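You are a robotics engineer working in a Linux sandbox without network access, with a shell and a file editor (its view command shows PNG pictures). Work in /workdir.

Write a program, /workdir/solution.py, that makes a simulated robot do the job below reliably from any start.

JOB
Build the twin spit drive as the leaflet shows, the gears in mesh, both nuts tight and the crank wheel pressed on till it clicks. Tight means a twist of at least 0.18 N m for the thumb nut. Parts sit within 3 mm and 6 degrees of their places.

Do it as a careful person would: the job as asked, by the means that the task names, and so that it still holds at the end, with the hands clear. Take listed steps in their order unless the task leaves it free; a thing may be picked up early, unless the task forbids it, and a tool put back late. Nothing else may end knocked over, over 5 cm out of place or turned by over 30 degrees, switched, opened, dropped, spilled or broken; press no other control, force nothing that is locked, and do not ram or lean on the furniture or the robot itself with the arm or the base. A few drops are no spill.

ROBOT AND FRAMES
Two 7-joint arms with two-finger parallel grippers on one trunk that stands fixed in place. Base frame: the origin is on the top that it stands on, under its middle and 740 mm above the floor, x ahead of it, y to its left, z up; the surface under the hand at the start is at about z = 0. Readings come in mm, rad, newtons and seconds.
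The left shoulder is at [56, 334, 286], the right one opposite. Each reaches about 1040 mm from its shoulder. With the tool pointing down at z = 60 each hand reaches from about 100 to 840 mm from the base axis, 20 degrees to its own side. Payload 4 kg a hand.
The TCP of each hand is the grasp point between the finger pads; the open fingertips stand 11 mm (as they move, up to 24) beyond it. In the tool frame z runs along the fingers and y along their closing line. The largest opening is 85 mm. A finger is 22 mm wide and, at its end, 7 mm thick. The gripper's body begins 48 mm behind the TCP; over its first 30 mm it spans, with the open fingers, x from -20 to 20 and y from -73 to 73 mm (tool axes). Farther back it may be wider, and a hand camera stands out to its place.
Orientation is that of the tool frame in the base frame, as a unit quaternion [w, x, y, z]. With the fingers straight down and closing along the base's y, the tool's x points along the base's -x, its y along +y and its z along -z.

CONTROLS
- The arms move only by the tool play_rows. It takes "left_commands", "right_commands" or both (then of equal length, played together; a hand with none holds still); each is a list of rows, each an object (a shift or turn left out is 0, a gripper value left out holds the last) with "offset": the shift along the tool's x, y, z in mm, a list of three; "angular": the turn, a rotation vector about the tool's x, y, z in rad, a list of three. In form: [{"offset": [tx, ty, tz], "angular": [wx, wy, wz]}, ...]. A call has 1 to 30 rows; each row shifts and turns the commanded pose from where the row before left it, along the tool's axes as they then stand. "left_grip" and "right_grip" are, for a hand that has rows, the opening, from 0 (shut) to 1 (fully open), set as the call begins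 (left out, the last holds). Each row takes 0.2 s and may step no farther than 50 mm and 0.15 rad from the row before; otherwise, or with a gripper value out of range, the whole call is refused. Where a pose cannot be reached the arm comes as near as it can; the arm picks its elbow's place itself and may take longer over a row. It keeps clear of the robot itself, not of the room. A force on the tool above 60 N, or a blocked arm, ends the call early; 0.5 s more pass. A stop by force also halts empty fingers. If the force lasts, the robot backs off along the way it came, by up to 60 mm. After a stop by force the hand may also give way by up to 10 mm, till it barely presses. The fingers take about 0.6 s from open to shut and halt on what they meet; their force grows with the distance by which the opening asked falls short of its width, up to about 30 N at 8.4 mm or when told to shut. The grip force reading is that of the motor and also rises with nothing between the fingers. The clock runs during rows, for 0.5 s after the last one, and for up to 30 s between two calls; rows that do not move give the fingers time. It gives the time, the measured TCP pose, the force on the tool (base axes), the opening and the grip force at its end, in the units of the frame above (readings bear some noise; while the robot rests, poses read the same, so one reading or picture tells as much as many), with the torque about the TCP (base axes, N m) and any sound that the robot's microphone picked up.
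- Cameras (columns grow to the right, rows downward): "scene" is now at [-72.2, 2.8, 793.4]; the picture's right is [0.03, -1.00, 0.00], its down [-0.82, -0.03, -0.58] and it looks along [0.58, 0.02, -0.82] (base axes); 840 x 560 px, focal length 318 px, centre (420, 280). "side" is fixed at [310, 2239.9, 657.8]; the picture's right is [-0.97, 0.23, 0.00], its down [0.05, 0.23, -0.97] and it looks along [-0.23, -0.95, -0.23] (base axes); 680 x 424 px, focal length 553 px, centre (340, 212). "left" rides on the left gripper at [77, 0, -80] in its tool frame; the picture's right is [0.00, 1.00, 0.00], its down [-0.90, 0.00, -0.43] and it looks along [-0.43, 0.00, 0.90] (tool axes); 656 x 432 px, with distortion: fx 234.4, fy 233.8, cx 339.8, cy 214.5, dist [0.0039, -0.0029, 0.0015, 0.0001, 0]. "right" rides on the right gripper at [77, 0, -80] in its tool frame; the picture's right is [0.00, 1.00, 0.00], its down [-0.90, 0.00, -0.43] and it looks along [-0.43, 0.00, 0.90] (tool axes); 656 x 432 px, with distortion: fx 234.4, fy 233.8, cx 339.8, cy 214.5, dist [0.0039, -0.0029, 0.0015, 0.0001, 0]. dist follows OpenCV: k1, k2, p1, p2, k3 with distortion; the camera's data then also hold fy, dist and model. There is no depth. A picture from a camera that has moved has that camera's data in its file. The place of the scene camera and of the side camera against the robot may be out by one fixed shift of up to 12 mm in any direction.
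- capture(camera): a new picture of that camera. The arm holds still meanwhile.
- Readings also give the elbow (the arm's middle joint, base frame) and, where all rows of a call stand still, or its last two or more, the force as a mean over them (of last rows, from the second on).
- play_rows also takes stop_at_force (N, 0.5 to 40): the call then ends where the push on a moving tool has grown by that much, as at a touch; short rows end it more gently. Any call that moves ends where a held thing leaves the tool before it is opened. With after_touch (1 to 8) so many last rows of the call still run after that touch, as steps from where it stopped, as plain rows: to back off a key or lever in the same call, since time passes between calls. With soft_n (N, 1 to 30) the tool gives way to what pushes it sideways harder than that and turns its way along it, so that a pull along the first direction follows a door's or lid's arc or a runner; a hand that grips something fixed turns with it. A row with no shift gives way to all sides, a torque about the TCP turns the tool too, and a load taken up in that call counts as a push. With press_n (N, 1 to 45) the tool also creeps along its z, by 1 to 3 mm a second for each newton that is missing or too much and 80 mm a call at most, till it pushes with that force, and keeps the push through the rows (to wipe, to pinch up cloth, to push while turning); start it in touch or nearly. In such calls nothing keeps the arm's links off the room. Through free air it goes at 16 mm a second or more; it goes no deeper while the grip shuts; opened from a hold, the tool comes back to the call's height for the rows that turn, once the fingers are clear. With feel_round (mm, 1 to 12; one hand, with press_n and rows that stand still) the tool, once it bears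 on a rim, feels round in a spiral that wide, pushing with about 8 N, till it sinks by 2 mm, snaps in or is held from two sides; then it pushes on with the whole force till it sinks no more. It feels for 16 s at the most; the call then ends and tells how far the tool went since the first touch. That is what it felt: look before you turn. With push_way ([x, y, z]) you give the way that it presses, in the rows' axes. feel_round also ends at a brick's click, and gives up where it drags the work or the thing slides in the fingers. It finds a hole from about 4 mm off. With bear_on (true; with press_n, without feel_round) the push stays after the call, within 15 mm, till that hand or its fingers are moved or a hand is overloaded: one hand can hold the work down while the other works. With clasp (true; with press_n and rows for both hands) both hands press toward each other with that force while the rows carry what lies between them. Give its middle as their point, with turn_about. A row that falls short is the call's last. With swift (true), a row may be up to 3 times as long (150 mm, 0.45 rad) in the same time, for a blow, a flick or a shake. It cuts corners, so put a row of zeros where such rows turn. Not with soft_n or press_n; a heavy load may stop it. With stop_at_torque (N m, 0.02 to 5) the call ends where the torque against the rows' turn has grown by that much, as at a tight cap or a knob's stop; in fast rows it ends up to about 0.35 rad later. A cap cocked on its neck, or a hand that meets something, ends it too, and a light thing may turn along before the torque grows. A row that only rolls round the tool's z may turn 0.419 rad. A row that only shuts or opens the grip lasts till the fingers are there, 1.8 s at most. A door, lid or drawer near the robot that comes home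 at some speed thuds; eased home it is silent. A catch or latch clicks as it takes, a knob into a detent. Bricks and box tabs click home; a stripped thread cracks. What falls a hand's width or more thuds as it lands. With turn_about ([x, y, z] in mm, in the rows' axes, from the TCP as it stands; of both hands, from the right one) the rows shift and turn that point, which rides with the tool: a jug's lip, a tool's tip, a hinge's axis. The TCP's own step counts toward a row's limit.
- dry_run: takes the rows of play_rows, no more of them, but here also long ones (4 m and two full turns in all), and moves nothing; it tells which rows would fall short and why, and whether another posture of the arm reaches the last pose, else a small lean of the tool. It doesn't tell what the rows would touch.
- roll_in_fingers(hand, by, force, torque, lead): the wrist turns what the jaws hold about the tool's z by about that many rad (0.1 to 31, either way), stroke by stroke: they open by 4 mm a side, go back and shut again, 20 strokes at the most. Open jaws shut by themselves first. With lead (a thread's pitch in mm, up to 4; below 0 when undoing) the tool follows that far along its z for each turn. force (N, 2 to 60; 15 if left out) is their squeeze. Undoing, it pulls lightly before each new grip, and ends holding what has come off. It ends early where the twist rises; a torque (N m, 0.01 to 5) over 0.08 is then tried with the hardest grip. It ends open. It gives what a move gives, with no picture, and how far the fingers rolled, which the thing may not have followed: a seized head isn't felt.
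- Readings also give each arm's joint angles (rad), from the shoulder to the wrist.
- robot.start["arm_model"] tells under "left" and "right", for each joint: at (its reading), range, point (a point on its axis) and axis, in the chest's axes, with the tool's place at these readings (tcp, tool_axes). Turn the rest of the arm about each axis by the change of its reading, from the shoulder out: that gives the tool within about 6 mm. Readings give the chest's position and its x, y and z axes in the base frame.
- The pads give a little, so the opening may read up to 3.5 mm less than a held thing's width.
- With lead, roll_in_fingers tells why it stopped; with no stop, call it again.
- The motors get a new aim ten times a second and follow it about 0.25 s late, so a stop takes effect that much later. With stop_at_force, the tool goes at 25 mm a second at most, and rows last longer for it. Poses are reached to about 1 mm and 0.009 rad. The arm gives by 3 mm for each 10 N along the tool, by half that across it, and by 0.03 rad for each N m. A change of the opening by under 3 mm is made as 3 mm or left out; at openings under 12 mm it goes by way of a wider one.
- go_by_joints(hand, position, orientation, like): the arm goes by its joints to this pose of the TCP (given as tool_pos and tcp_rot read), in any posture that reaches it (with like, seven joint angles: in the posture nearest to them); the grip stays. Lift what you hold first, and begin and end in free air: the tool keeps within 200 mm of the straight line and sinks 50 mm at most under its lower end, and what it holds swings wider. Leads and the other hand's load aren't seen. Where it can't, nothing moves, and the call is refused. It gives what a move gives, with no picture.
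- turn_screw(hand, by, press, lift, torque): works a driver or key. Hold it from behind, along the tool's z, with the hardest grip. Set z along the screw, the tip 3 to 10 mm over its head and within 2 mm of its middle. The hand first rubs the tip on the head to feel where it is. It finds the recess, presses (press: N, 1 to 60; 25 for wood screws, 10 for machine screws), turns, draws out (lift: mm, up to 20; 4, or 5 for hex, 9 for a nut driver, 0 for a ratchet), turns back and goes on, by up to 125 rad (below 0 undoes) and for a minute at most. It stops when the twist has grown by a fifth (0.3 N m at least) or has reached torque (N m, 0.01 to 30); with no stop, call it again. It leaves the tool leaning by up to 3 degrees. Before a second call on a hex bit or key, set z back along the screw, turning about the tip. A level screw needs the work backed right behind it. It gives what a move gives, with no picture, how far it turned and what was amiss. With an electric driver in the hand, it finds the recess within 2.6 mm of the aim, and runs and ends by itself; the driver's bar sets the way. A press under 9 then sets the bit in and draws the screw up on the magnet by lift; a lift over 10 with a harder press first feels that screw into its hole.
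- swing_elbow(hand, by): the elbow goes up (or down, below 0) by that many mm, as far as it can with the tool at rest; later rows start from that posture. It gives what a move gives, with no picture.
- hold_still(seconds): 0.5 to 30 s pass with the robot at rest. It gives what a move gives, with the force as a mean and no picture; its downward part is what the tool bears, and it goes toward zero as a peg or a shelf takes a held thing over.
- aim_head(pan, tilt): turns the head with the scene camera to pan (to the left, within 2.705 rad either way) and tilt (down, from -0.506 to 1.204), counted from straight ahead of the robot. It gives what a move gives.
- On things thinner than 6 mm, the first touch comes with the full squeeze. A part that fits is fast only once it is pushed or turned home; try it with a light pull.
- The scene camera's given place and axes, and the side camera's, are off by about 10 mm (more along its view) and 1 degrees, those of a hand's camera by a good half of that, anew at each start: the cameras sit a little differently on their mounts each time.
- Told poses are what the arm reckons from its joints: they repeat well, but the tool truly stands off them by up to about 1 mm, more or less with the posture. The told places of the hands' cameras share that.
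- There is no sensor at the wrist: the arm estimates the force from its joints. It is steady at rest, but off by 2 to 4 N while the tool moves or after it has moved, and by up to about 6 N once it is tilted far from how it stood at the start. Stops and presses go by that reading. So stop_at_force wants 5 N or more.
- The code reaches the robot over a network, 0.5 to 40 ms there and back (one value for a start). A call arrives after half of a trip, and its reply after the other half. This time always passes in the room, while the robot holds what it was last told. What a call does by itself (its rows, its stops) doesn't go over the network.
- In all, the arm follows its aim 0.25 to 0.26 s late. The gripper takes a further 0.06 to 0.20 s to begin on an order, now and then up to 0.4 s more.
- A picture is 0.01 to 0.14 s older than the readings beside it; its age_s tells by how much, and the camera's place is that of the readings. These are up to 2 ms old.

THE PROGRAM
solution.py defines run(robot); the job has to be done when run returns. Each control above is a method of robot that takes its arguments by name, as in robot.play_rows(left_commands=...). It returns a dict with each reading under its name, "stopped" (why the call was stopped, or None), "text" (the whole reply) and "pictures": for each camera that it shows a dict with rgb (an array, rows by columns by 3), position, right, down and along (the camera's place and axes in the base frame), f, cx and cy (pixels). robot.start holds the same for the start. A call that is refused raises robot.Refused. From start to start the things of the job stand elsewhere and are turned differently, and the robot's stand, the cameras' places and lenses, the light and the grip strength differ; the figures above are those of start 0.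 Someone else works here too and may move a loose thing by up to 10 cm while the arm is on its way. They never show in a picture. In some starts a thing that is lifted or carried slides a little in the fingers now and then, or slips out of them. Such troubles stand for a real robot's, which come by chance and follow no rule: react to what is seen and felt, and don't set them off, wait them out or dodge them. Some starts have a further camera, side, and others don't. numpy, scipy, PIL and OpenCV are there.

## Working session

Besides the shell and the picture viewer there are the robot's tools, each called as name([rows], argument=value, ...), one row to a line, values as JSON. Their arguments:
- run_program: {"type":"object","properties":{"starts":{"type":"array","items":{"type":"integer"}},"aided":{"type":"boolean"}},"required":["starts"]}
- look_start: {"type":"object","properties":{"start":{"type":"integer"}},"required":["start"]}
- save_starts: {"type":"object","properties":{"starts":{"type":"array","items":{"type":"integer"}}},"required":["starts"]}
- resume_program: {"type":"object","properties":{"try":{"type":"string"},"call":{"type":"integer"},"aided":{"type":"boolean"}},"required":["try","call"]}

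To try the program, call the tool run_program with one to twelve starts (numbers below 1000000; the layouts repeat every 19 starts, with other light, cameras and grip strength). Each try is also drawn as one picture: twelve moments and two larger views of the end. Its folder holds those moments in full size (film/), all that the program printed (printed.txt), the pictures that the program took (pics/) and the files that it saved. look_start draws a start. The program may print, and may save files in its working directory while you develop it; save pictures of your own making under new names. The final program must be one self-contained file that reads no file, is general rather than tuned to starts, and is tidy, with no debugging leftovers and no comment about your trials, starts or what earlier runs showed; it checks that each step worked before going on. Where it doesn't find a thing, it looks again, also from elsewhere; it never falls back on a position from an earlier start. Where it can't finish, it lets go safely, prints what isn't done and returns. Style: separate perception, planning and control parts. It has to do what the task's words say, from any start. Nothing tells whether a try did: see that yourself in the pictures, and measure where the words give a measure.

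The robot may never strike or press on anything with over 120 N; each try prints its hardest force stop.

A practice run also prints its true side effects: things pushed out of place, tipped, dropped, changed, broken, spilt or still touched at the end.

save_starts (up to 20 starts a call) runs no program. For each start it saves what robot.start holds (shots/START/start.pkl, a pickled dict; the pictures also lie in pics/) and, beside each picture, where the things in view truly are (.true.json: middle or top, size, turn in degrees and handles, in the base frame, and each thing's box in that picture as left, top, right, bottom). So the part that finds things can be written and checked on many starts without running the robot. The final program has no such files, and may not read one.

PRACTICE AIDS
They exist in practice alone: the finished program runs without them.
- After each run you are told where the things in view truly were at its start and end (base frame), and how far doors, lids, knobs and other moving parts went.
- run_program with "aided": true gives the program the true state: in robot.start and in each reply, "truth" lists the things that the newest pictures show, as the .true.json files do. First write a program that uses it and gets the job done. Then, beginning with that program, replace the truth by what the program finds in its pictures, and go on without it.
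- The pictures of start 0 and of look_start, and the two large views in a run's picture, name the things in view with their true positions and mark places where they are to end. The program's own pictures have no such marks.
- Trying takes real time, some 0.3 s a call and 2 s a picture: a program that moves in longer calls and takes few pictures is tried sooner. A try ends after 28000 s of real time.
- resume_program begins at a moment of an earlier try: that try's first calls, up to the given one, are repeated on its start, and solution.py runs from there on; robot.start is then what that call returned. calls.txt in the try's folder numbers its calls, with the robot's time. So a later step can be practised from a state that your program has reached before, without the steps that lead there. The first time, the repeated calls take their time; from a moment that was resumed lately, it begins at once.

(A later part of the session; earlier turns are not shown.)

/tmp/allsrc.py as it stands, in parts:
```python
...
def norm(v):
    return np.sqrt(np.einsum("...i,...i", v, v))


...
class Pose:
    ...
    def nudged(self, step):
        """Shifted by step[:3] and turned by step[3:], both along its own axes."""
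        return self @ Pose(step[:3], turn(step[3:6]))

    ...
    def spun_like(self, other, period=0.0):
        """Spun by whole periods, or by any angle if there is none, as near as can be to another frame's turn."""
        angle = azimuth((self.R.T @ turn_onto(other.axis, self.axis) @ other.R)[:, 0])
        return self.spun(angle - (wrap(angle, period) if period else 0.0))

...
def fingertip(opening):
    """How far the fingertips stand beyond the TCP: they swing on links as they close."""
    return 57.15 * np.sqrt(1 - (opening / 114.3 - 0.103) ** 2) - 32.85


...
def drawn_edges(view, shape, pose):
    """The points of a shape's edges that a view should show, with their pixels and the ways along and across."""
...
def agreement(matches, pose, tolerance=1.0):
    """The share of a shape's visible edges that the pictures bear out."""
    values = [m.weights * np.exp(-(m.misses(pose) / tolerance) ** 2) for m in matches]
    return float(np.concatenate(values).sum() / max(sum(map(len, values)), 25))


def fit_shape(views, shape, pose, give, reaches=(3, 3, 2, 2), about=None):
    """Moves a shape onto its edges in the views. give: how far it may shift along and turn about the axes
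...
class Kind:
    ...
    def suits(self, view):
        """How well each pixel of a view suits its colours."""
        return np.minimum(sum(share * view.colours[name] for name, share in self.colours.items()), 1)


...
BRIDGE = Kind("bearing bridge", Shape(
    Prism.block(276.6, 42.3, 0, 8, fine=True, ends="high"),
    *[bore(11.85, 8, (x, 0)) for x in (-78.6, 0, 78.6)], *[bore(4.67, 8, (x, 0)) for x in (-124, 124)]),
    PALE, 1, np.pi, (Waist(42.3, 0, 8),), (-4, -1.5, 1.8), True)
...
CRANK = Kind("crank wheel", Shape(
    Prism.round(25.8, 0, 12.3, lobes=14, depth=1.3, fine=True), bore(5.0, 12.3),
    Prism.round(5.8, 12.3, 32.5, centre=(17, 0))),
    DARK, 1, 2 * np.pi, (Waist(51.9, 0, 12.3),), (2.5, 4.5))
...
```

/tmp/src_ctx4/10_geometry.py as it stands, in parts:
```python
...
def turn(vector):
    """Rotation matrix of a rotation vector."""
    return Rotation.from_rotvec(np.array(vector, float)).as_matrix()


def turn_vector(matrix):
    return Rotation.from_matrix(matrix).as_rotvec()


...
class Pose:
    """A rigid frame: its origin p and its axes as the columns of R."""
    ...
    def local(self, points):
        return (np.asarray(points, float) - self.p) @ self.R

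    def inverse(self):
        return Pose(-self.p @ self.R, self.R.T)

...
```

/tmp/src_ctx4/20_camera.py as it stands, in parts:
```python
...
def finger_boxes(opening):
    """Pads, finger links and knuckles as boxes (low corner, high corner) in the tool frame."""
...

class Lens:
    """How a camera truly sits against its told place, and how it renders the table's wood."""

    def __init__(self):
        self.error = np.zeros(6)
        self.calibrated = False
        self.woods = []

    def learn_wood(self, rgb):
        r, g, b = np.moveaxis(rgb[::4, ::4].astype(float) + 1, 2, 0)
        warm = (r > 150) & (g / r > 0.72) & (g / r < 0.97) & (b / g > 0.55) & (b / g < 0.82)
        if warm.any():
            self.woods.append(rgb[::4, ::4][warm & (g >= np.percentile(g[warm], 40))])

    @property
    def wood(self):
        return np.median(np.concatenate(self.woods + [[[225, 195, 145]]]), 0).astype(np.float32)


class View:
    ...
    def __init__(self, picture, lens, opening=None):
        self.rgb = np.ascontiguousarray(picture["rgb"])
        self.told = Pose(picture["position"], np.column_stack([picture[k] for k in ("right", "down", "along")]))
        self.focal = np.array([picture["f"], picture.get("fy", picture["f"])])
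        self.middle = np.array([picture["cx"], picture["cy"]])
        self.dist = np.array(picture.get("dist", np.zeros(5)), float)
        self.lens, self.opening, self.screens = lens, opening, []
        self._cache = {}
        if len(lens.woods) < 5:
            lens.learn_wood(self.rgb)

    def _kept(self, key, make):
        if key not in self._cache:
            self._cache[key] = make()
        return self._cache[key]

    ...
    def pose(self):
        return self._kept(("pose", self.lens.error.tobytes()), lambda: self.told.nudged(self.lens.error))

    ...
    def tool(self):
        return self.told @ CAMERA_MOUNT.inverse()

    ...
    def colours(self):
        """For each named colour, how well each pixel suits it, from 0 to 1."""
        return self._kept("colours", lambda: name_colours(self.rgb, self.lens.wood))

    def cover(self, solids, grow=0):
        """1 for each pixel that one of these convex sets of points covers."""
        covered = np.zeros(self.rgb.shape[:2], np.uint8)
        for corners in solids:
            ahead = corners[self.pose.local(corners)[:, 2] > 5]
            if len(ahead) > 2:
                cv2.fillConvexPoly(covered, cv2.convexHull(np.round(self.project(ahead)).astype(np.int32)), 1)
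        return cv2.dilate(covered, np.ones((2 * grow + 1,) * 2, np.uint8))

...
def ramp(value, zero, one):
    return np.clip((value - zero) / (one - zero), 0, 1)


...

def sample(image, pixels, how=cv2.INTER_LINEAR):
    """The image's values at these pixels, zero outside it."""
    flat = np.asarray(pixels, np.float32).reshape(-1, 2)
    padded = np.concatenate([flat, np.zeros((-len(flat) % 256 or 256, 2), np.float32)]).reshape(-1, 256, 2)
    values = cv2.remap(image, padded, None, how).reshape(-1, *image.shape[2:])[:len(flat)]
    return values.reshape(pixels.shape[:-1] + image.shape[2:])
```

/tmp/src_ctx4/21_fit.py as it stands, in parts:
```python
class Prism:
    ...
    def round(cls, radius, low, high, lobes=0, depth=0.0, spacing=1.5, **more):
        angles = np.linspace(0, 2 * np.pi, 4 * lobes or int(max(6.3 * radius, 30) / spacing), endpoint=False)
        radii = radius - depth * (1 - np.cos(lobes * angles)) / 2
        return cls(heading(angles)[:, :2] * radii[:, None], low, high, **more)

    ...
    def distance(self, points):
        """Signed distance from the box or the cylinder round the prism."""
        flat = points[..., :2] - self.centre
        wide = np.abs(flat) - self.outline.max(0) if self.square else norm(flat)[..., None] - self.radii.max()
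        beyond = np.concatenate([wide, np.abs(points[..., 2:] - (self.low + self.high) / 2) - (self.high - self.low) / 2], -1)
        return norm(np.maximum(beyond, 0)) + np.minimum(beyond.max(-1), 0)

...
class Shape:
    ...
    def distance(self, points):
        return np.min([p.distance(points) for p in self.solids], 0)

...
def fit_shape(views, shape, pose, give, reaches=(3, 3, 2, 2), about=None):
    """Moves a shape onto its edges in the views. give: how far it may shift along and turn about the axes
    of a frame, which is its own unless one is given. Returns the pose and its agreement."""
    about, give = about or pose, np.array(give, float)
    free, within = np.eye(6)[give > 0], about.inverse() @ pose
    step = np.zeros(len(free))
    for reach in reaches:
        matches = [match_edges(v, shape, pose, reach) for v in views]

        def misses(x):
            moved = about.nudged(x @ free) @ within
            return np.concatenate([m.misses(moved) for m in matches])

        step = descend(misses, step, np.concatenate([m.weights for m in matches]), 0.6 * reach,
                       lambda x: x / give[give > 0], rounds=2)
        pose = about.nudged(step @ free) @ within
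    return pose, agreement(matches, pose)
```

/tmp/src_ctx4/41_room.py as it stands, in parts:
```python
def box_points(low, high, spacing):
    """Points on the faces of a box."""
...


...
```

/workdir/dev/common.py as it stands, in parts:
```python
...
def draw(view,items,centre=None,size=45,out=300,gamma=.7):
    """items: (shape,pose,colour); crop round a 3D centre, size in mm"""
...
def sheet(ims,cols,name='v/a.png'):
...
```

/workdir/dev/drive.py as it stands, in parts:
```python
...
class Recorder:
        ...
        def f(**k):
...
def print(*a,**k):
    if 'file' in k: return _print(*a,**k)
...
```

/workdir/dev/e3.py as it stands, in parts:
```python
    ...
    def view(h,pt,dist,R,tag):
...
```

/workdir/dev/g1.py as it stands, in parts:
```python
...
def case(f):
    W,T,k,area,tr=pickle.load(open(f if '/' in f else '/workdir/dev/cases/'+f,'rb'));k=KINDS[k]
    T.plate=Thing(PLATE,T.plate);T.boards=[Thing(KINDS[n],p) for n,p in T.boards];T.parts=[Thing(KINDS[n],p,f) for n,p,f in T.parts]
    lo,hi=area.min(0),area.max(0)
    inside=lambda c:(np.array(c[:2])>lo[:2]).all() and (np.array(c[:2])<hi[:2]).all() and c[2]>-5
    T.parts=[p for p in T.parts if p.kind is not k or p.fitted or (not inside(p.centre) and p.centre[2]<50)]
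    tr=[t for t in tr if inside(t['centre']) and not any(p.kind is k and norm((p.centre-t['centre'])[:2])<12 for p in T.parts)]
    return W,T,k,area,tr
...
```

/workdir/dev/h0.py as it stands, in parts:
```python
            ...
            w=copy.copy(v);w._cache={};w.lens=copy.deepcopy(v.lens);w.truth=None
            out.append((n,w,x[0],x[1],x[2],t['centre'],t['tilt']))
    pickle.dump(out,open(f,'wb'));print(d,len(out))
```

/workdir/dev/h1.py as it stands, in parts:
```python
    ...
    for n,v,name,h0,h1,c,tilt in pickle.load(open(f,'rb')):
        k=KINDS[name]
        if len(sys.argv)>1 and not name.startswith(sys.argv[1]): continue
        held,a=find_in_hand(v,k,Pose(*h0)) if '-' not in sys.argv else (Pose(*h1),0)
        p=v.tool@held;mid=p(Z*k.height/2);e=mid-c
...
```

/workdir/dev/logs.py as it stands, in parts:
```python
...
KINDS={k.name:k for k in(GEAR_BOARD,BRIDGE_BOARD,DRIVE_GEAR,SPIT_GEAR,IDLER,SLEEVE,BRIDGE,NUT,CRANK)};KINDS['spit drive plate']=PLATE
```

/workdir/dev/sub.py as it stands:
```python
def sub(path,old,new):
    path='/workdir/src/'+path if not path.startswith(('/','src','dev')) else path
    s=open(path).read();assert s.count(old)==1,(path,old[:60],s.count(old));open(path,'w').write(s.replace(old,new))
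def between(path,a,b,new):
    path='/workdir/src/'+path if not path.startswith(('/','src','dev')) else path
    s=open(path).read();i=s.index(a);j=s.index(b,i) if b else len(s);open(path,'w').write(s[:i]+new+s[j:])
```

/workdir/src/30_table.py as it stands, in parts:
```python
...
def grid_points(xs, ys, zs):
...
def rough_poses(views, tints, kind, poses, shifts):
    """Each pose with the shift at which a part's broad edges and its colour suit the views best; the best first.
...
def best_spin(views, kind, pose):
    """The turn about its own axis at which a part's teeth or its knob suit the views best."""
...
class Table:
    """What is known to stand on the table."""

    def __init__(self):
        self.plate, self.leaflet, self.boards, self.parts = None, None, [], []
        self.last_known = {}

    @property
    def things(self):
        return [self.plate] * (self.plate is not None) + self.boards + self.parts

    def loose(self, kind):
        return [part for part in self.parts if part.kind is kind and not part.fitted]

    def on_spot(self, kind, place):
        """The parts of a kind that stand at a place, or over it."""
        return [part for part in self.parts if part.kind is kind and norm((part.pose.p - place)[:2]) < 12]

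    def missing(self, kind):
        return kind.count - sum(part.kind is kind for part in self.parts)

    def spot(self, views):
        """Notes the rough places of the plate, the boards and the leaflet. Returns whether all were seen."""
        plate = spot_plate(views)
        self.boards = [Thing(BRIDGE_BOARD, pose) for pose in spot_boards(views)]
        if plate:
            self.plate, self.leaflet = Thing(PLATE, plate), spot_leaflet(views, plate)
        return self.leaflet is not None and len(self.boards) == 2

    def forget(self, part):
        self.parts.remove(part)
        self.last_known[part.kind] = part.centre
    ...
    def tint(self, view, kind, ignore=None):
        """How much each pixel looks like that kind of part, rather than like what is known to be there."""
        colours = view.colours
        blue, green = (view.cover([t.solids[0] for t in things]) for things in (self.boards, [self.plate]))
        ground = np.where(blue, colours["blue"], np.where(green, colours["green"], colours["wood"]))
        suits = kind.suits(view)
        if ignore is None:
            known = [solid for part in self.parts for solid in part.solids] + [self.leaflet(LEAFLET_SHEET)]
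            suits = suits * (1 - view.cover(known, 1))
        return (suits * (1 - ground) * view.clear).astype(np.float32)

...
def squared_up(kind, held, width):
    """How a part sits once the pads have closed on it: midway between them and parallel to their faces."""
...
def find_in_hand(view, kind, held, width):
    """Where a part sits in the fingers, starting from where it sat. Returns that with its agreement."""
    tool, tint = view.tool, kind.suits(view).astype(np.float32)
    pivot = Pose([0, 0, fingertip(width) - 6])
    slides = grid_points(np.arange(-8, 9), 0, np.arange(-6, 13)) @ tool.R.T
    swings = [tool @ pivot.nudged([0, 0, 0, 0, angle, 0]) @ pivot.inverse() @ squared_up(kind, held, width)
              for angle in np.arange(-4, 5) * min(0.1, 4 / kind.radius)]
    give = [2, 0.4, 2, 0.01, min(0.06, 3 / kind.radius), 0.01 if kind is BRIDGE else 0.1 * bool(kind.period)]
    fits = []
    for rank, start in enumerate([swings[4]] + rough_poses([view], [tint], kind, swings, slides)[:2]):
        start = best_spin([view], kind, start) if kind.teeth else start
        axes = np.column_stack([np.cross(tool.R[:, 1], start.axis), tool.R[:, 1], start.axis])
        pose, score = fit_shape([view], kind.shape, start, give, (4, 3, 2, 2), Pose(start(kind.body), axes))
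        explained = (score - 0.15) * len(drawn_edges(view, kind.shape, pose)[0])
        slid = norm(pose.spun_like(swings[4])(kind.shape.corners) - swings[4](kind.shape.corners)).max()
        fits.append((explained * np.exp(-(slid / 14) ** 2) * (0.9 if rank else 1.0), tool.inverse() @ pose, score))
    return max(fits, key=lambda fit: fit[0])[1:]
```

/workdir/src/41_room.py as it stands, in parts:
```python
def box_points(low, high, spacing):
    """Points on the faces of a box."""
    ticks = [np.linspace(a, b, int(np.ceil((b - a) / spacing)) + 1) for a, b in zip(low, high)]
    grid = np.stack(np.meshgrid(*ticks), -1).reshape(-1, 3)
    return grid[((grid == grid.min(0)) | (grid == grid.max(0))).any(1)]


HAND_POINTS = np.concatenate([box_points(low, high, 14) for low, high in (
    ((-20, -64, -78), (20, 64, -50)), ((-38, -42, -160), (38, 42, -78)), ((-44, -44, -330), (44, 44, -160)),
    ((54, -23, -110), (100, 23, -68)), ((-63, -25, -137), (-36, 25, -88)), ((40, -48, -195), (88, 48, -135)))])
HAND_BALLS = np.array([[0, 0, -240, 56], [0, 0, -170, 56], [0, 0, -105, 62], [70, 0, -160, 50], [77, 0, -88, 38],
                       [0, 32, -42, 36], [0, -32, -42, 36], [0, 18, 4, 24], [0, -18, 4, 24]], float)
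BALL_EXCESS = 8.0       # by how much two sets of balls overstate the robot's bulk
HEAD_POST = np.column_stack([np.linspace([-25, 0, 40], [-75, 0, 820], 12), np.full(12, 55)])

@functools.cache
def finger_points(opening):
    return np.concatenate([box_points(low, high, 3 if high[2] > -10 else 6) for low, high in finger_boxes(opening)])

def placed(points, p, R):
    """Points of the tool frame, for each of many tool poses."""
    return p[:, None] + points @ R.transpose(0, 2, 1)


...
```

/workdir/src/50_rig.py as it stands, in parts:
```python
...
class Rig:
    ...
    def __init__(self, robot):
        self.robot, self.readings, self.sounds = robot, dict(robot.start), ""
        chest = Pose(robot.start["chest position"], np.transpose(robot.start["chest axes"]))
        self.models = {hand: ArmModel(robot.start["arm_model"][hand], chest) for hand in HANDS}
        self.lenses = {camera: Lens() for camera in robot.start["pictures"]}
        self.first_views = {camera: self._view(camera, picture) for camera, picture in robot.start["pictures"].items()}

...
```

```bash
cd /workdir; export OMP_NUM_THREADS=1 OPENBLAS_NUM_THREADS=1; cat > /tmp/e4.py <<'EOF'
from sub import *
sub('10_geometry.py','''    def inverse(self):''','''    def rigid(self):
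        """The same frame with its axes made exactly square."""
        return Pose(self.p, turn(turn_vector(self.R)))

    def inverse(self):''')
sub('20_camera.py','''for k in ("right", "down", "along")]))''','''for k in ("right", "down", "along")])).rigid()''')
sub('21_fit.py','about, give = about or pose, np.array(give, float)','about, give = (about or pose).rigid(), np.array(give, float)')
sub('21_fit.py','about.inverse() @ pose\n','(about.inverse() @ pose).rigid()\n')
sub('50_rig.py','''np.transpose(robot.start["chest axes"]))''','''np.transpose(robot.start["chest axes"])).rigid()''')
sub('30_table.py','''        fits.append((explained * np.exp(-(slid / 14) ** 2) * (0.9 if rank else 1.0), tool.inverse() @ pose, score))''',
'''        clash = min(0.0, kind.shape.distance(pose.local(tool(finger_points(round(width + 4))))).min())
        doubt = (slid / 14) ** 2 + (clash / 4) ** 2 + 0.1 * bool(rank)
        fits.append((explained * np.exp(-doubt), tool.inverse() @ pose, score))''')
# finger points belong to the hand's geometry
between('41_room.py','def box_points','HAND_POINTS =','')
between('41_room.py','@functools.cache\ndef finger_points','def placed','')
sub('20_camera.py','''class Lens:''','''def box_points(low, high, spacing):
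    """Points on the faces of a box."""
    ticks = [np.linspace(a, b, int(np.ceil((b - a) / spacing)) + 1) for a, b in zip(low, high)]
    grid = np.stack(np.meshgrid(*ticks), -1).reshape(-1, 3)
    return grid[((grid == grid.min(0)) | (grid == grid.max(0))).any(1)]


@functools.cache
def finger_points(opening):
    return np.concatenate([box_points(low, high, 3 if high[2] > -10 else 6) for low, high in finger_boxes(opening)])


class Lens:''')
# ---- bare wood
sub('20_camera.py','''    def cover(self, solids''','''    @property
    def bare_wood(self):
        """How much each pixel looks like the table: of its colour, and neither paler nor yellower than the wood round it."""
        def compare():
            logs, wood = np.log(cv2.GaussianBlur(self.rgb.astype(np.float32), (0, 0), 1.0) + 6), self.colours["wood"]
            bare = wood
            for _ in range(2):
                weighted = cv2.resize(np.dstack([logs * bare[..., None], bare]), None, fx=0.125, fy=0.125, interpolation=cv2.INTER_AREA)
                near = cv2.resize(cv2.GaussianBlur(weighted, (0, 0), 4), bare.shape[::-1])
                red, _, blue = np.moveaxis(logs - near[..., :3] / (near[..., 3:] + 1e-6), 2, 0)
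                unlike = np.maximum(ramp(np.minimum(blue, 2 * (blue - red) + 0.06), 0.07, 0.14),
                                    ramp(red - blue, 0.12, 0.22) * ramp(red, -0.25, -0.1))
                bare = (wood * (1 - unlike)).astype(np.float32)
            return bare
        return self._kept("bare wood", compare)

    def cover(self, solids''')
sub('30_table.py','np.where(green, colours["green"], colours["wood"]))','np.where(green, colours["green"], view.bare_wood))')
sub('dev/h0.py',"out.append((n,w,x[0],x[1],x[2],t['centre'],t['tilt']))","out.append((n,w,x[0],x[1],x[2],t['centre'],t['tilt']))")
sub('dev/h1.py',"find_in_hand(v,k,Pose(*h0))","find_in_hand(v,k,Pose(*h0).rigid(),min((w.width for w in k.waists),key=lambda w:abs(w-v.opening)))")
sub('dev/h1.py',"        k=KINDS[name]\n","        k=KINDS[name];v.told=v.told.rigid()\n")
sub('dev/g1.py',"    lo,hi=area.min(0),area.max(0)\n","    lo,hi=area.min(0),area.max(0)\n    for v in W: v.told=v.told.rigid()\n")
EOF
PYTHONPATH=dev python /tmp/e4.py; dev/build.sh; cd dev; python g1.py 38_0540 38_0624 38_0521 48_0647 38_0118; python h0.py ../runs/017*
```

```text
2421 solution.py
cand 0.21 [649.397 265.911   9.   ] 0 misfit 0.0 agree 0.49
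cand 0.02 [651.449 295.334  13.694] 90 misfit 0.0 agree 0.11
[([650.0, 266.0, 7.0], 0)]
   rgb [232 189 105] wood [230. 197. 151.]
   rgb [255 243 204] wood [249. 206. 154.]
cand 0.23 [650.51  266.076   9.   ] 0 misfit 0.0 agree 0.57
cand 0.04 [673.731 351.277  12.842] 41 misfit 0.1 agree 0.15
[([650.0, 266.0, 7.0], 0)]
   rgb [253 207 117] wood [230. 197. 151.]
   rgb [254 254 218] wood [249. 206. 154.]
   rgb [228 205 163] wood [230. 197. 151.]
cand 0.29 [650.171 311.106   9.   ] 0 misfit 0.0 agree 0.55
cand 0.05 [682.015 217.456  14.426] 101 misfit 0.0 agree 0.23
[([649.0, 311.0, 7.0], 0)]
   rgb [255 233 201] wood [230. 197. 151.]
   rgb [223 168  41] wood [249. 206. 154.]
cand 0.37 [505.155 247.044   9.   ] 0 misfit 0.0 agree 0.77
cand 0.02 [381.082 229.158  11.959] 35 misfit 0.0 agree 0.07
[([506.0, 247.0, 7.0], 0)]
   rgb [255 213 114] wood [233. 191. 142.]
   rgb [251 225 182] wood [236. 199. 151.]
cand 0.35 [ 495.427 -120.449    4.4  ] 0 misfit 0.0 agree 0.49
cand 0.02 [315.009 -52.933  28.457] 57 misfit 0.1 agree 0.13
[([494.0, -119.0, 21.0], 0)]
   rgb [254 251 227] wood [249. 206. 154.]
   rgb [186 177 153] wood [230. 197. 151.]
../runs/017_start38 48
../runs/017_start48 45
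```

View /workdir/v/a.png

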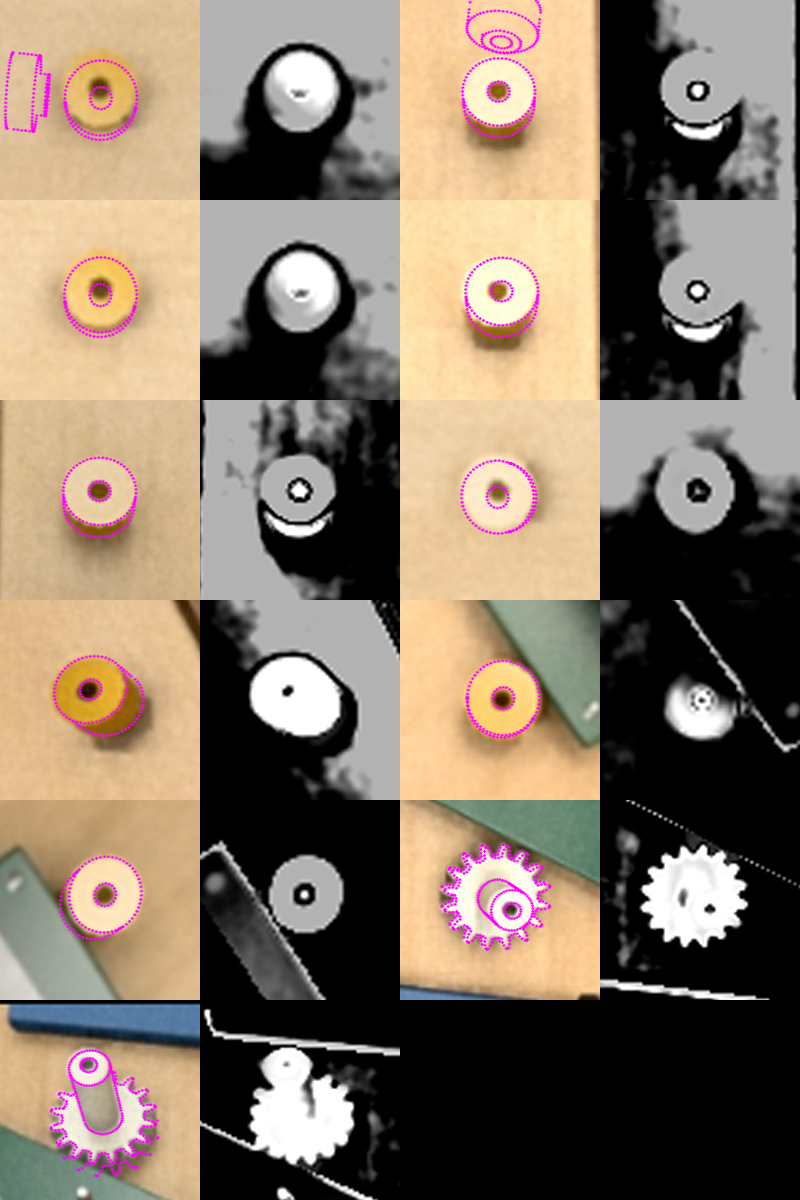

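```bash
cd /workdir; export OMP_NUM_THREADS=1 OPENBLAS_NUM_THREADS=1; cat > /tmp/e5.py <<'EOF'
from sub import *
between('20_camera.py','    @property\n    def bare_wood','    def cover(self','''    @property
    def bare_wood(self):
        return self._kept("bare wood", lambda: find_bare_wood(self.rgb, self.colours["wood"]))

''')
sub('20_camera.py','''def sample(image''','''def find_bare_wood(rgb, wooden):
    """How much each pixel looks like the table: of its colour, and neither paler nor yellower than the wood round it.
    The other pixels are set black and white by turns, so that they cancel in the median."""
    smooth = cv2.GaussianBlur(rgb, (0, 0), 1.0)
    chequer = (np.indices(wooden[::3, ::3].shape).sum(0) % 2 * 255).astype(np.uint8)
    median = cv2.medianBlur(np.where(wooden[::3, ::3, None] > 0.5, smooth[::3, ::3], chequer[..., None]), 29)
    red, _, blue = np.moveaxis(np.log((smooth + 6.0) / (cv2.resize(median, wooden.shape[::-1]) + 6.0)), 2, 0)
    paler, yellower = ramp(blue, 0.08, 0.15), ramp(red - blue, 0.12, 0.22) * ramp(red, -0.25, -0.1)
    return wooden * (1 - np.maximum(paler, yellower))


def sample(image''')
EOF
PYTHONPATH=dev python /tmp/e5.py; cd dev; python g1.py 38_0540 38_0624 38_0521 48_0647 38_0118 | grep -v rgb;  python h1.py
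```

```text
cand 0.28 [649.397 265.911   9.   ] 0 misfit 0.0 agree 0.49
cand 0.04 [678.419 287.777  14.551] 103 misfit 0.1 agree 0.15
[([650.0, 266.0, 7.0], 0)]
cand 0.3 [650.507 266.077   9.   ] 0 misfit 0.0 agree 0.57
cand 0.02 [678.163 354.805  14.37 ] 95 misfit 0.3 agree 0.17
[([650.0, 266.0, 7.0], 0)]
cand 0.39 [650.171 311.106   9.   ] 0 misfit 0.0 agree 0.55
cand 0.05 [692.836 333.573  14.409] 101 misfit 0.0 agree 0.33
[([649.0, 311.0, 7.0], 0)]
cand 0.35 [505.172 247.045   9.   ] 0 misfit 0.0 agree 0.77
cand 0.02 [373.465 240.053  83.422] 75 misfit 46.2 agree 0.27
[([506.0, 247.0, 7.0], 0)]
cand 0.35 [ 495.427 -120.449    4.4  ] 0 misfit 0.0 agree 0.49
cand 0.03 [445.668  48.657  45.226] 107 misfit 0.5 agree 0.37
[([494.0, -119.0, 21.0], 0)]
013_start25 121 idler gear [ 0.1 -0.3  0.1] tilt 21 26 a 0.41 pitch -19 was -24
016_start39 158 spacer sleeve [ 0.4 -1.4  1.1] tilt 1 179 a 0.88 pitch 54 was 55
016_start39 160 spacer sleeve [-0.6 -0.8  1. ] tilt 0 179 a 0.91 pitch 54 was 54
016_start39 178 bearing bridge [-2.  -2.2  1.3] tilt 1 0 a 0.49 pitch -10 was -12
016_start43 198 spacer sleeve [-1.5 -5.3 -2.1] tilt 8 16 a 0.64 pitch 31 was 39
016_start43 200 spacer sleeve [-1.4 -4.8 -3.9] tilt 8 16 a 0.70 pitch 31 was 39
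016_start43 208 spacer sleeve [ 0.7 -3.4 -7.1] tilt 1 16 a 0.67 pitch 40 was 39
016_start43 210 spacer sleeve [ 0.4 -4.  -6.4] tilt 0 15 a 0.66 pitch 39 was 40
016_start43 218 spacer sleeve [ 1.1 -5.1 -5.1] tilt 7 16 a 0.71 pitch 31 was 40
016_start43 220 spacer sleeve [  0.9  -4.3 -12. ] tilt 0 23 a 0.68 pitch 31 was 35
016_start50 93 idler gear [ 0.5  1.3 -3.5] tilt 1 1 a 0.48 pitch -2 was -1
016_start50 129 spacer sleeve [ 4.5 -0.7 -5.1] tilt 1 16 a 0.87 pitch 38 was 38
016_start50 131 spacer sleeve [ 3.9 -0.5 -5.4] tilt 1 16 a 0.84 pitch 38 was 38
017_start38 301 spacer sleeve [ 1.1 -0.1  2.1] tilt 94 90 a 0.88 pitch -49 was -45
017_start38 371 spacer sleeve [-1.7 -0.8 -0.7] tilt 86 90 a 0.72 pitch 41 was 45
017_start38 374 spacer sleeve [-0.8  1.3  1.5] tilt 1 176 a 0.81 pitch 40 was 41
017_start38 376 spacer sleeve [-0.7  1.   0.6] tilt 0 175 a 0.92 pitch 40 was 40
017_start38 431 bearing bridge [-0.7 -0.3 -0.4] tilt 1 177 a 0.77 pitch 1 was 0
017_start38 433 bearing bridge [-0.9 -0.  -0.3] tilt 0 177 a 0.78 pitch 1 was 1
017_start38 435 bearing bridge [ 0.  -0.5 -0.5] tilt 0 178 a 0.77 pitch 1 was 1
017_start48 54 drive gear [ 5.8 -6.   9.4] tilt 16 1 a 0.20 pitch 16 was 0
017_start48 199 idler gear [-0.6  2.6 -2.3] tilt 21 22 a 0.51 pitch 1 was 0
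017_start48 251 spacer sleeve [ 0.   1.1 -0.2] tilt 1 178 a 0.87 pitch -47 was -47
017_start48 253 spacer sleeve [ 0.2  1.1 -0.7] tilt 0 177 a 0.86 pitch -47 was -47
017_start48 595 thumb nut [ 0.8 -0.  -1.3] tilt 9 22 a 0.75 pitch 33 was 24
bearing bridge 40 mean [  0.    0.2  -0.5 -13.1] sd [ 0.7  0.9  0.5 46.6]
crank wheel 23 mean [ 0.   0.   0.  -0.1] sd [0. 0. 0. 1.]
drive gear 28 mean [ 0.3  0.1 -0.2  0.7] sd [1.2 1.4 1.9 2.8]
idler gear 58 mean [-0.   0.3 -1.5 -0.2] sd [0.7 0.9 0.9 1.1]
spacer sleeve 82 mean [  0.1  -0.3  -0.9 -14.3] sd [ 1.   1.4  2.1 45.8]
spit gear 52 mean [-0.   0.1 -0.8  0.2] sd [0.8 0.9 0.6 0.4]
thumb nut 62 mean [ 0.4  0.4 -0.6 -0.4] sd [0.6 0.9 0.7 1.9]
69
```

View /workdir/v/a.png

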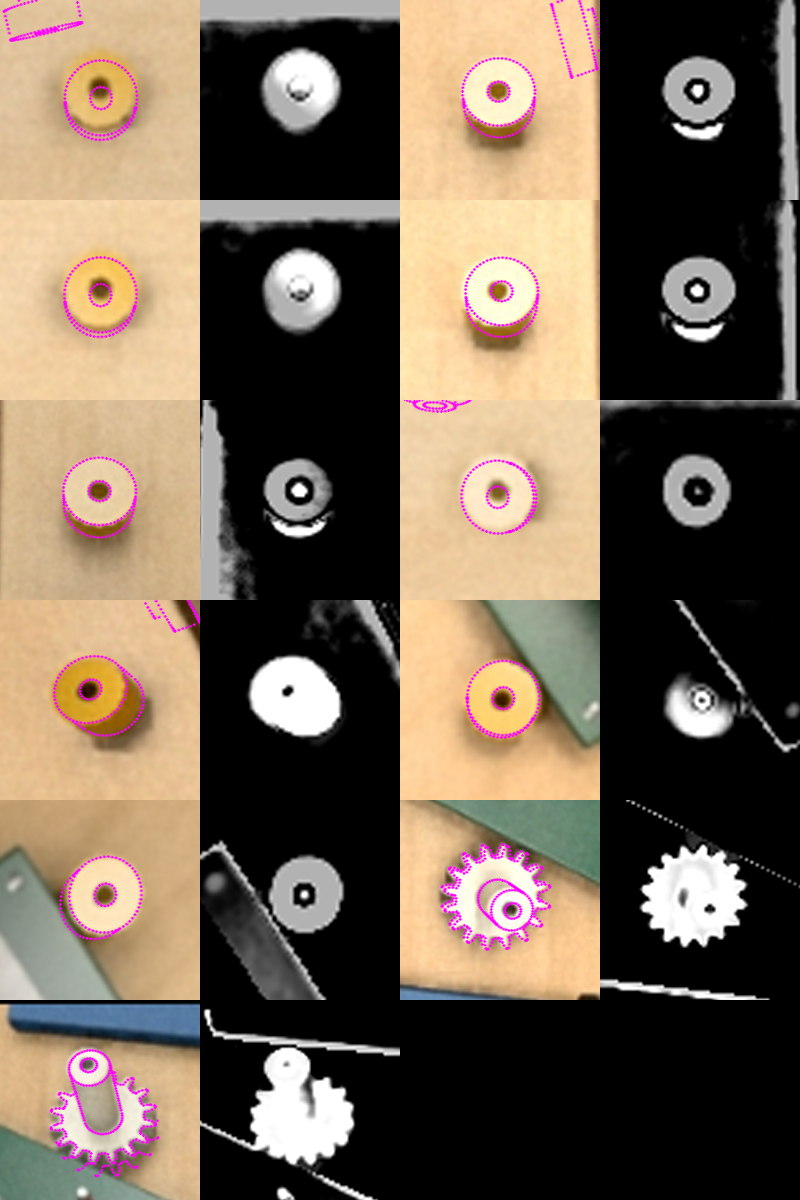

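```bash
cd /workdir/dev; export OMP_NUM_THREADS=1 OPENBLAS_NUM_THREADS=1; cat > h2.py <<'EOF'
from logs import *
import allsrc
ims=[]
for a in sys.argv[1:]:
    d,m=a.split(':')
    for n,v,name,h0,h1,c,tilt in pickle.load(open(glob.glob('/tmp/sv/h_*'+d)[0],'rb')):
        if n!=int(m): continue
        k=KINDS[name];v.told=v.told.rigid();f=fit_shape;print(a,name,'from',h0[0],'run gave',h1[0])
        def g(views,shape,*x):
            r=f(views,shape,*x);h=v.tool.inverse()@r[0];print('   ',h.p,'pitch',round(np.degrees(np.arcsin(h.R[0,2]))),'a',round(r[1],2),'n',len(drawn_edges(v,shape,r[0])[0]),'err',r[0](Z*k.height/2)-c)
            ims.append(draw(v,[(shape,r[0],(255,0,255))],r[0](k.body),k.radius*1.3+14,260));return r
        allsrc.fit_shape=g;find_in_hand(v,k,Pose(*h0).rigid(),min((w.width for w in k.waists),key=lambda w:abs(w-v.opening)));allsrc.fit_shape=f
sheet(ims,3)
EOF
python h2.py 48:54 48:595; awk '$1>=44 && $1<=56' ../runs/017_start48/trace.txt | grep -v "  \. " | cut -c1-150
```

```text
48:54 drive gear from [ 0.107 -0.    38.1  ] run gave [ 2.204  0.549 42.426]
    [-0.164  0.039 38.806] pitch 0 a 0.12 n 215 err [ 0.985  1.454 14.281]
    [ 1.998  0.466 42.683] pitch 16 a 0.2 n 271 err [ 5.805 -6.01   9.438]
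    [ 0.746  0.633 47.872] pitch 23 a 0.27 n 274 err [ 6.943 -7.34   3.175]
48:595 thumb nut from [-9.221  0.    29.056] run gave [-9.424  0.044 27.107]
    [-9.418  0.05  27.104] pitch 33 a 0.75 n 83 err [ 0.764 -0.036 -1.287]
    [-12.176  -0.009  27.409] pitch 41 a 0.77 n 59 err [ 0.127  1.185 -2.917]
    [-11.315   0.014  24.22 ] pitch 48 a 0.78 n 59 err [0.242 0.939 0.057]
44 find drive gear 2 ['[461.78  46.89  -0.5 ] t0.0 y6.7'] 10s
44 plan pick drive gear left [461.78  46.89  36.57] tilt0 open40 c2.3 pitch0 4s
48 follow drive gear [463.26  47.69  -0.5 ] t0.0 y6.5 L0.41
49 gap -0.5
50 follow drive gear [463.17  47.61  -0.5 ] t0.0 y6.6 L0.33
51 gap 0.1
54 inhand drive gear [ 0.11 -0.   38.1 ] -> [ 2.2   0.55 42.43] pitch 0.1->16.1 roll 0.3 a0.20
54 plan place left [506.37 128.64  55.67] tilt16 open34 c1.3
```

View /workdir/v/a.png

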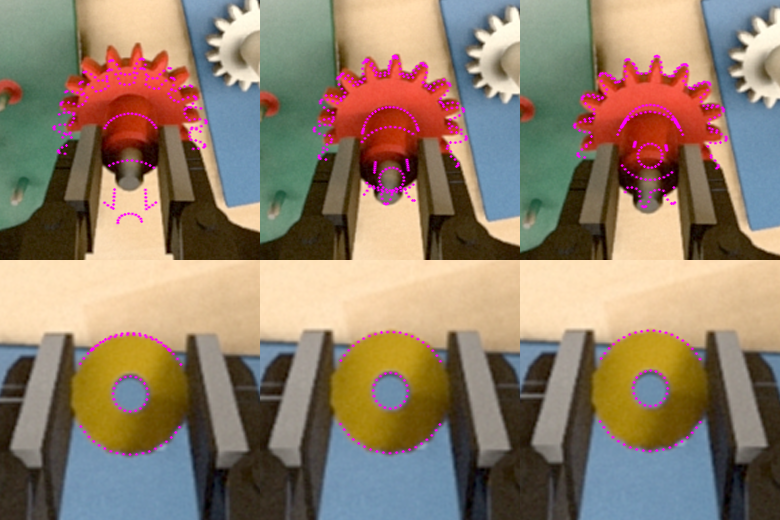

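```bash
cd /workdir/dev; export OMP_NUM_THREADS=1 OPENBLAS_NUM_THREADS=1; cat > h1.py <<'EOF'
from logs import *
# chained in-hand regression; '0' = keep the pose from the pick
rows=[];t0=time.time();keep='0' in sys.argv;sel=[a for a in sys.argv[1:] if a!='0']
for f in sorted(glob.glob('/tmp/sv/h_*')):
    prev=None
    for n,v,name,h0,h1,c,tilt in pickle.load(open(f,'rb')):
        k=KINDS[name];v.told=v.told.rigid();first=prev is None or norm(prev-h0[0])>1e-6;prev=h1[0]
        if sel and not name.startswith(tuple(sel)): continue
        if first: held=Pose(*h0).rigid()
        a=0
        if not keep: held,a=find_in_hand(v,k,held,min((w.width for w in k.waists),key=lambda w:abs(w-v.opening)))
        p=v.tool@held;C=p(k.shape.corners);mid=p(Z*k.height/2);e=mid-c
        if k is CRANK: e=e*0
        dt=np.degrees(p.tilt)-tilt
        if k.reversible: dt=min(dt,180-np.degrees(p.tilt)-tilt,key=abs)
        e=e@v.tool.R;rows.append((name,*e,dt))
        if abs(dt)>3.5 or norm(e)>3.2: print(f[10:],n,'*'*first,name[:6],'tool err',e.round(1),'tilt',round(np.degrees(p.tilt)),tilt,'a %.2f'%a,'pitch',round(np.degrees(np.arcsin(held.R[0,2]))))
for name in sorted({r[0] for r in rows}):
    E=np.array([r[1:] for r in rows if r[0]==name]);print(name,len(E),'median',np.median(E,0).round(1),'sd',E.std(0).round(1))
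print(round(time.time()-t0))
EOF
python h1.py 0
```

```text
Traceback (most recent call last):
  File "/workdir/dev/h1.py", line 17, in <module>
    if abs(dt)>3.5 or norm(e)>3.2: print(f[10:],n,'*'*first,name[:6],'tool err',e.round(1),'tilt',round(np.degrees(p.tilt)),tilt,'a %.2f'%a,'pitch',round(np.degrees(np.arcsin(held.R[0,2]))))
                                                  ~~~^~~~~~
TypeError: can't multiply sequence by non-int of type 'numpy.bool'
```

```bash
cd /workdir/dev; export OMP_NUM_THREADS=1 OPENBLAS_NUM_THREADS=1; sed -i "s/'\*'\*first/'*'*int(first)/" h1.py; python h1.py 0
```

```text
013_start21 184  bearin tool err [ 3.3  0.5 -1.5] tilt 0 0 a 0.00 pitch 0
013_start21 187  bearin tool err [ 2.8  0.6 -1.5] tilt 0 0 a 0.00 pitch 0
013_start25 245 * thumb  tool err [-0.3  0.2 -0.3] tilt 48 40 a 0.00 pitch 12
013_start25 247  thumb  tool err [-0.9 -0.5 -0. ] tilt 6 2 a 0.00 pitch 12
013_start25 250  thumb  tool err [-1.2 -0.6  0.5] tilt 8 1 a 0.00 pitch 12
014_start8 72  bearin tool err [ 3.1 -0.3 -1.4] tilt 0 0 a 0.00 pitch 0
014_start8 74  bearin tool err [ 2.9 -0.5 -1.7] tilt 0 0 a 0.00 pitch 0
015_start9 72 * bearin tool err [ 3.6 -0.2 -1.9] tilt 0 0 a 0.00 pitch 0
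015_start9 74  bearin tool err [ 2.9 -0.4 -1.6] tilt 0 0 a 0.00 pitch 0
015_start9 76  bearin tool err [ 3.  -0.5 -1.9] tilt 0 0 a 0.00 pitch 0
016_start39 178 * bearin tool err [ 3.6 -0.2 -2.6] tilt 0 0 a 0.00 pitch -12
016_start39 180  bearin tool err [ 3.2 -0.9 -4.9] tilt 2 3 a 0.00 pitch -12
016_start39 182  bearin tool err [ 3.1 -0.3 -4.8] tilt 1 0 a 0.00 pitch -12
016_start50 194 * bearin tool err [ 2.6  0.  -2.1] tilt 0 0 a 0.00 pitch 0
016_start50 198  bearin tool err [ 2.4 -0.6 -2.8] tilt 0 0 a 0.00 pitch 0
017_start38 288 * spacer tool err [ 2.  -1.8  1.8] tilt 0 0 a 0.00 pitch 0
017_start48 54 * drive  tool err [ -0.4  -1.7 -15. ] tilt 0 1 a 0.00 pitch 0
017_start48 76  drive  tool err [ 3.4 -0.5  1.2] tilt 0 0 a 0.00 pitch 0
017_start48 78  drive  tool err [ 3.2 -0.5  1.8] tilt 0 0 a 0.00 pitch 0
017_start48 146 * spit g tool err [ 2.2 -1.   2.3] tilt 19 18 a 0.00 pitch 0
017_start48 148  spit g tool err [ 2.6 -0.2  1.9] tilt 1 0 a 0.00 pitch 0
017_start48 150  spit g tool err [ 2.8 -0.4  2. ] tilt 0 1 a 0.00 pitch 0
017_start48 174 * idler  tool err [2.4 1.3 2.4] tilt 0 0 a 0.00 pitch 0
017_start48 176  idler  tool err [2.9 0.1 1.9] tilt 0 1 a 0.00 pitch 0
017_start48 178  idler  tool err [ 2.7 -0.2  2.6] tilt 1 1 a 0.00 pitch 0
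017_start48 218 * idler  tool err [ 2.5 -0.7  2.5] tilt 0 0 a 0.00 pitch 0
017_start48 220  idler  tool err [ 3.1 -0.4  2.3] tilt 1 1 a 0.00 pitch 0
017_start48 222  idler  tool err [ 3.1 -0.3  2.1] tilt 1 1 a 0.00 pitch 0
017_start48 235 * spacer tool err [ 1.4 -1.2  3.1] tilt 0 0 a 0.00 pitch 0
017_start48 515 * bearin tool err [ 3.7 -1.8 -2. ] tilt 0 0 a 0.00 pitch 0
017_start48 595 * thumb  tool err [-0.9 -0.7  2.8] tilt 0 22 a 0.00 pitch 24
017_start48 597  thumb  tool err [-1.3 -0.9  1.9] tilt 9 13 a 0.00 pitch 24
017_start48 599  thumb  tool err [-1.6 -0.7  2.2] tilt 25 3 a 0.00 pitch 24
017_start48 620 * thumb  tool err [-2.2 -1.8 -1.8] tilt 180 179 a 0.00 pitch -60
017_start48 659 * thumb  tool err [ 4.4 -0.7 -1.9] tilt 0 1 a 0.00 pitch -36
017_start48 661  thumb  tool err [ 4.3 -1.6 -1.7] tilt 1 1 a 0.00 pitch -36
017_start48 663  thumb  tool err [ 3.8 -0.6 -2.5] tilt 1 1 a 0.00 pitch -36
bearing bridge 40 median [ 2.2 -0.2 -1.5  0.3] sd [1.2 0.7 1.4 0.7]
crank wheel 23 median [0. 0. 0. 0.] sd [0.  0.  0.  0.9]
drive gear 28 median [-0.  -0.2  1.   0.2] sd [1.2 0.6 3.  0.3]
idler gear 58 median [0.  0.1 1.7 0. ] sd [1.2 0.5 0.8 0.5]
spacer sleeve 82 median [1.  0.1 0.9 0.2] sd [0.8 0.6 1.1 0.5]
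spit gear 52 median [-0.2 -0.2  1.8  0.2] sd [1.1 0.6 0.4 0.4]
thumb nut 62 median [ 0.5 -0.2  0.4 -0.2] sd [1.3 0.7 0.9 4.2]
0
```

```bash
cd /workdir; export OMP_NUM_THREADS=1 OPENBLAS_NUM_THREADS=1; cat > /tmp/e6.py <<'EOF'
from sub import *
between('30_table.py','def find_in_hand',None,'''def find_in_hand(view, kind, held, width):
    """Where a part sits in the fingers: as it sat before, or slid, or slid and swung. Returns that with its agreement."""
    tool, tint = view.tool, kind.suits(view).astype(np.float32)
    pivot, held = Pose([0, 0, fingertip(width) - 6]), squared_up(kind, held, width)
    slides = grid_points(np.arange(-12, 13), 0, np.arange(-6, 23)) @ tool.R.T
    before, *swung = [tool @ pivot.nudged([0, 0, 0, 0, step * min(0.1, 4 / kind.radius), 0]) @ pivot.inverse() @ held
                      for step in (0, 1, -1, 2, -2, 3, -3, 4, -4)]
    starts = [before] + rough_poses([view], [tint], kind, [before], slides) + rough_poses([view], [tint], kind, swung, slides)[:2]
    give = [2, 0.4, 2, 0.01, min(0.06, 3 / kind.radius), 0.01 if kind is BRIDGE else 0.1 * bool(kind.period)]
    fits = []
    for start, doubt in zip(starts, (0.0, 0.1, 0.2, 0.2)):
        start = best_spin([view], kind, start) if kind.teeth else start
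        axes = np.column_stack([np.cross(tool.R[:, 1], start.axis), tool.R[:, 1], start.axis])
        pose, score = fit_shape([view], kind.shape, start, give, (4, 3, 2, 2), Pose(start(kind.body), axes))
        explained = (score - 0.15) * len(drawn_edges(view, kind.shape, pose)[0])
        slid = norm(pose.spun_like(before)(kind.shape.corners) - before(kind.shape.corners)).max()
        clash = min(0.0, kind.shape.distance(pose.local(tool(finger_points(round(width + 4))))).min())
        fits.append((explained * np.exp(-doubt - (slid / 14) ** 2 - (clash / 4) ** 2), tool.inverse() @ pose, score))
    return max(fits, key=lambda fit: fit[0])[1:]


''')
EOF
PYTHONPATH=dev python /tmp/e6.py; cd dev; (python h1.py spa dri bea > /tmp/a.txt & python h1.py spi idl thu cra >/tmp/b.txt; wait); cat /tmp/a.txt /tmp/b.txt
```

```text
016_start39 178 * bearin tool err [ 2.7 -0.2 -1.8] tilt 1 0 a 0.49 pitch -10
016_start39 180  bearin tool err [ 2.9 -0.9 -1.5] tilt 1 3 a 0.48 pitch -11
017_start38 301 * spacer tool err [ 1.4  1.  -1.6] tilt 94 90 a 0.88 pitch -49
017_start38 371 * spacer tool err [ 1.9  0.1 -0.8] tilt 86 90 a 0.72 pitch 41
017_start38 376  spacer tool err [ 1.3 -0.6  0.2] tilt 0 175 a 0.92 pitch 40
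017_start48 54 * drive  tool err [ 8.3 -1.  -9.4] tilt 16 1 a 0.20 pitch 16
bearing bridge 40 median [ 0.4 -0.2  0.4  0.2] sd [0.7 0.7 0.6 0.8]
drive gear 28 median [ 0.3 -0.2  0.5  0.3] sd [1.7 0.5 1.9 2.8]
spacer sleeve 82 median [0.4 0.  0.2 0.2] sd [0.7 0.6 0.9 1.1]
38
013_start25 121 * idler  tool err [ 0.1  0.3 -0.1] tilt 21 26 a 0.41 pitch -19
016_start50 93  idler  tool err [-0.8  1.   3.4] tilt 1 1 a 0.48 pitch -2
017_start48 199 * idler  tool err [-1.4 -1.1  3.1] tilt 21 22 a 0.51 pitch 1
017_start48 595 * thumb  tool err [-0.1 -0.6  1.3] tilt 9 22 a 0.75 pitch 33
017_start48 597  thumb  tool err [-0.1 -0.7 -0.5] tilt 3 13 a 0.73 pitch 35
017_start48 623  thumb  tool err [ 2.8  0.9 -1.4] tilt 89 88 a 0.55 pitch -58
crank wheel 23 median [0.  0.  0.  0.1] sd [0. 0. 0. 1.]
idler gear 58 median [ 0.   0.1  1.5 -0.3] sd [0.9 0.5 0.9 1. ]
spit gear 52 median [ 0.5 -0.2  0.8  0.2] sd [0.8 0.6 0.6 0.4]
thumb nut 62 median [ 0.3 -0.2  0.4 -0.4] sd [0.8 0.7 0.8 2.2]
50
```

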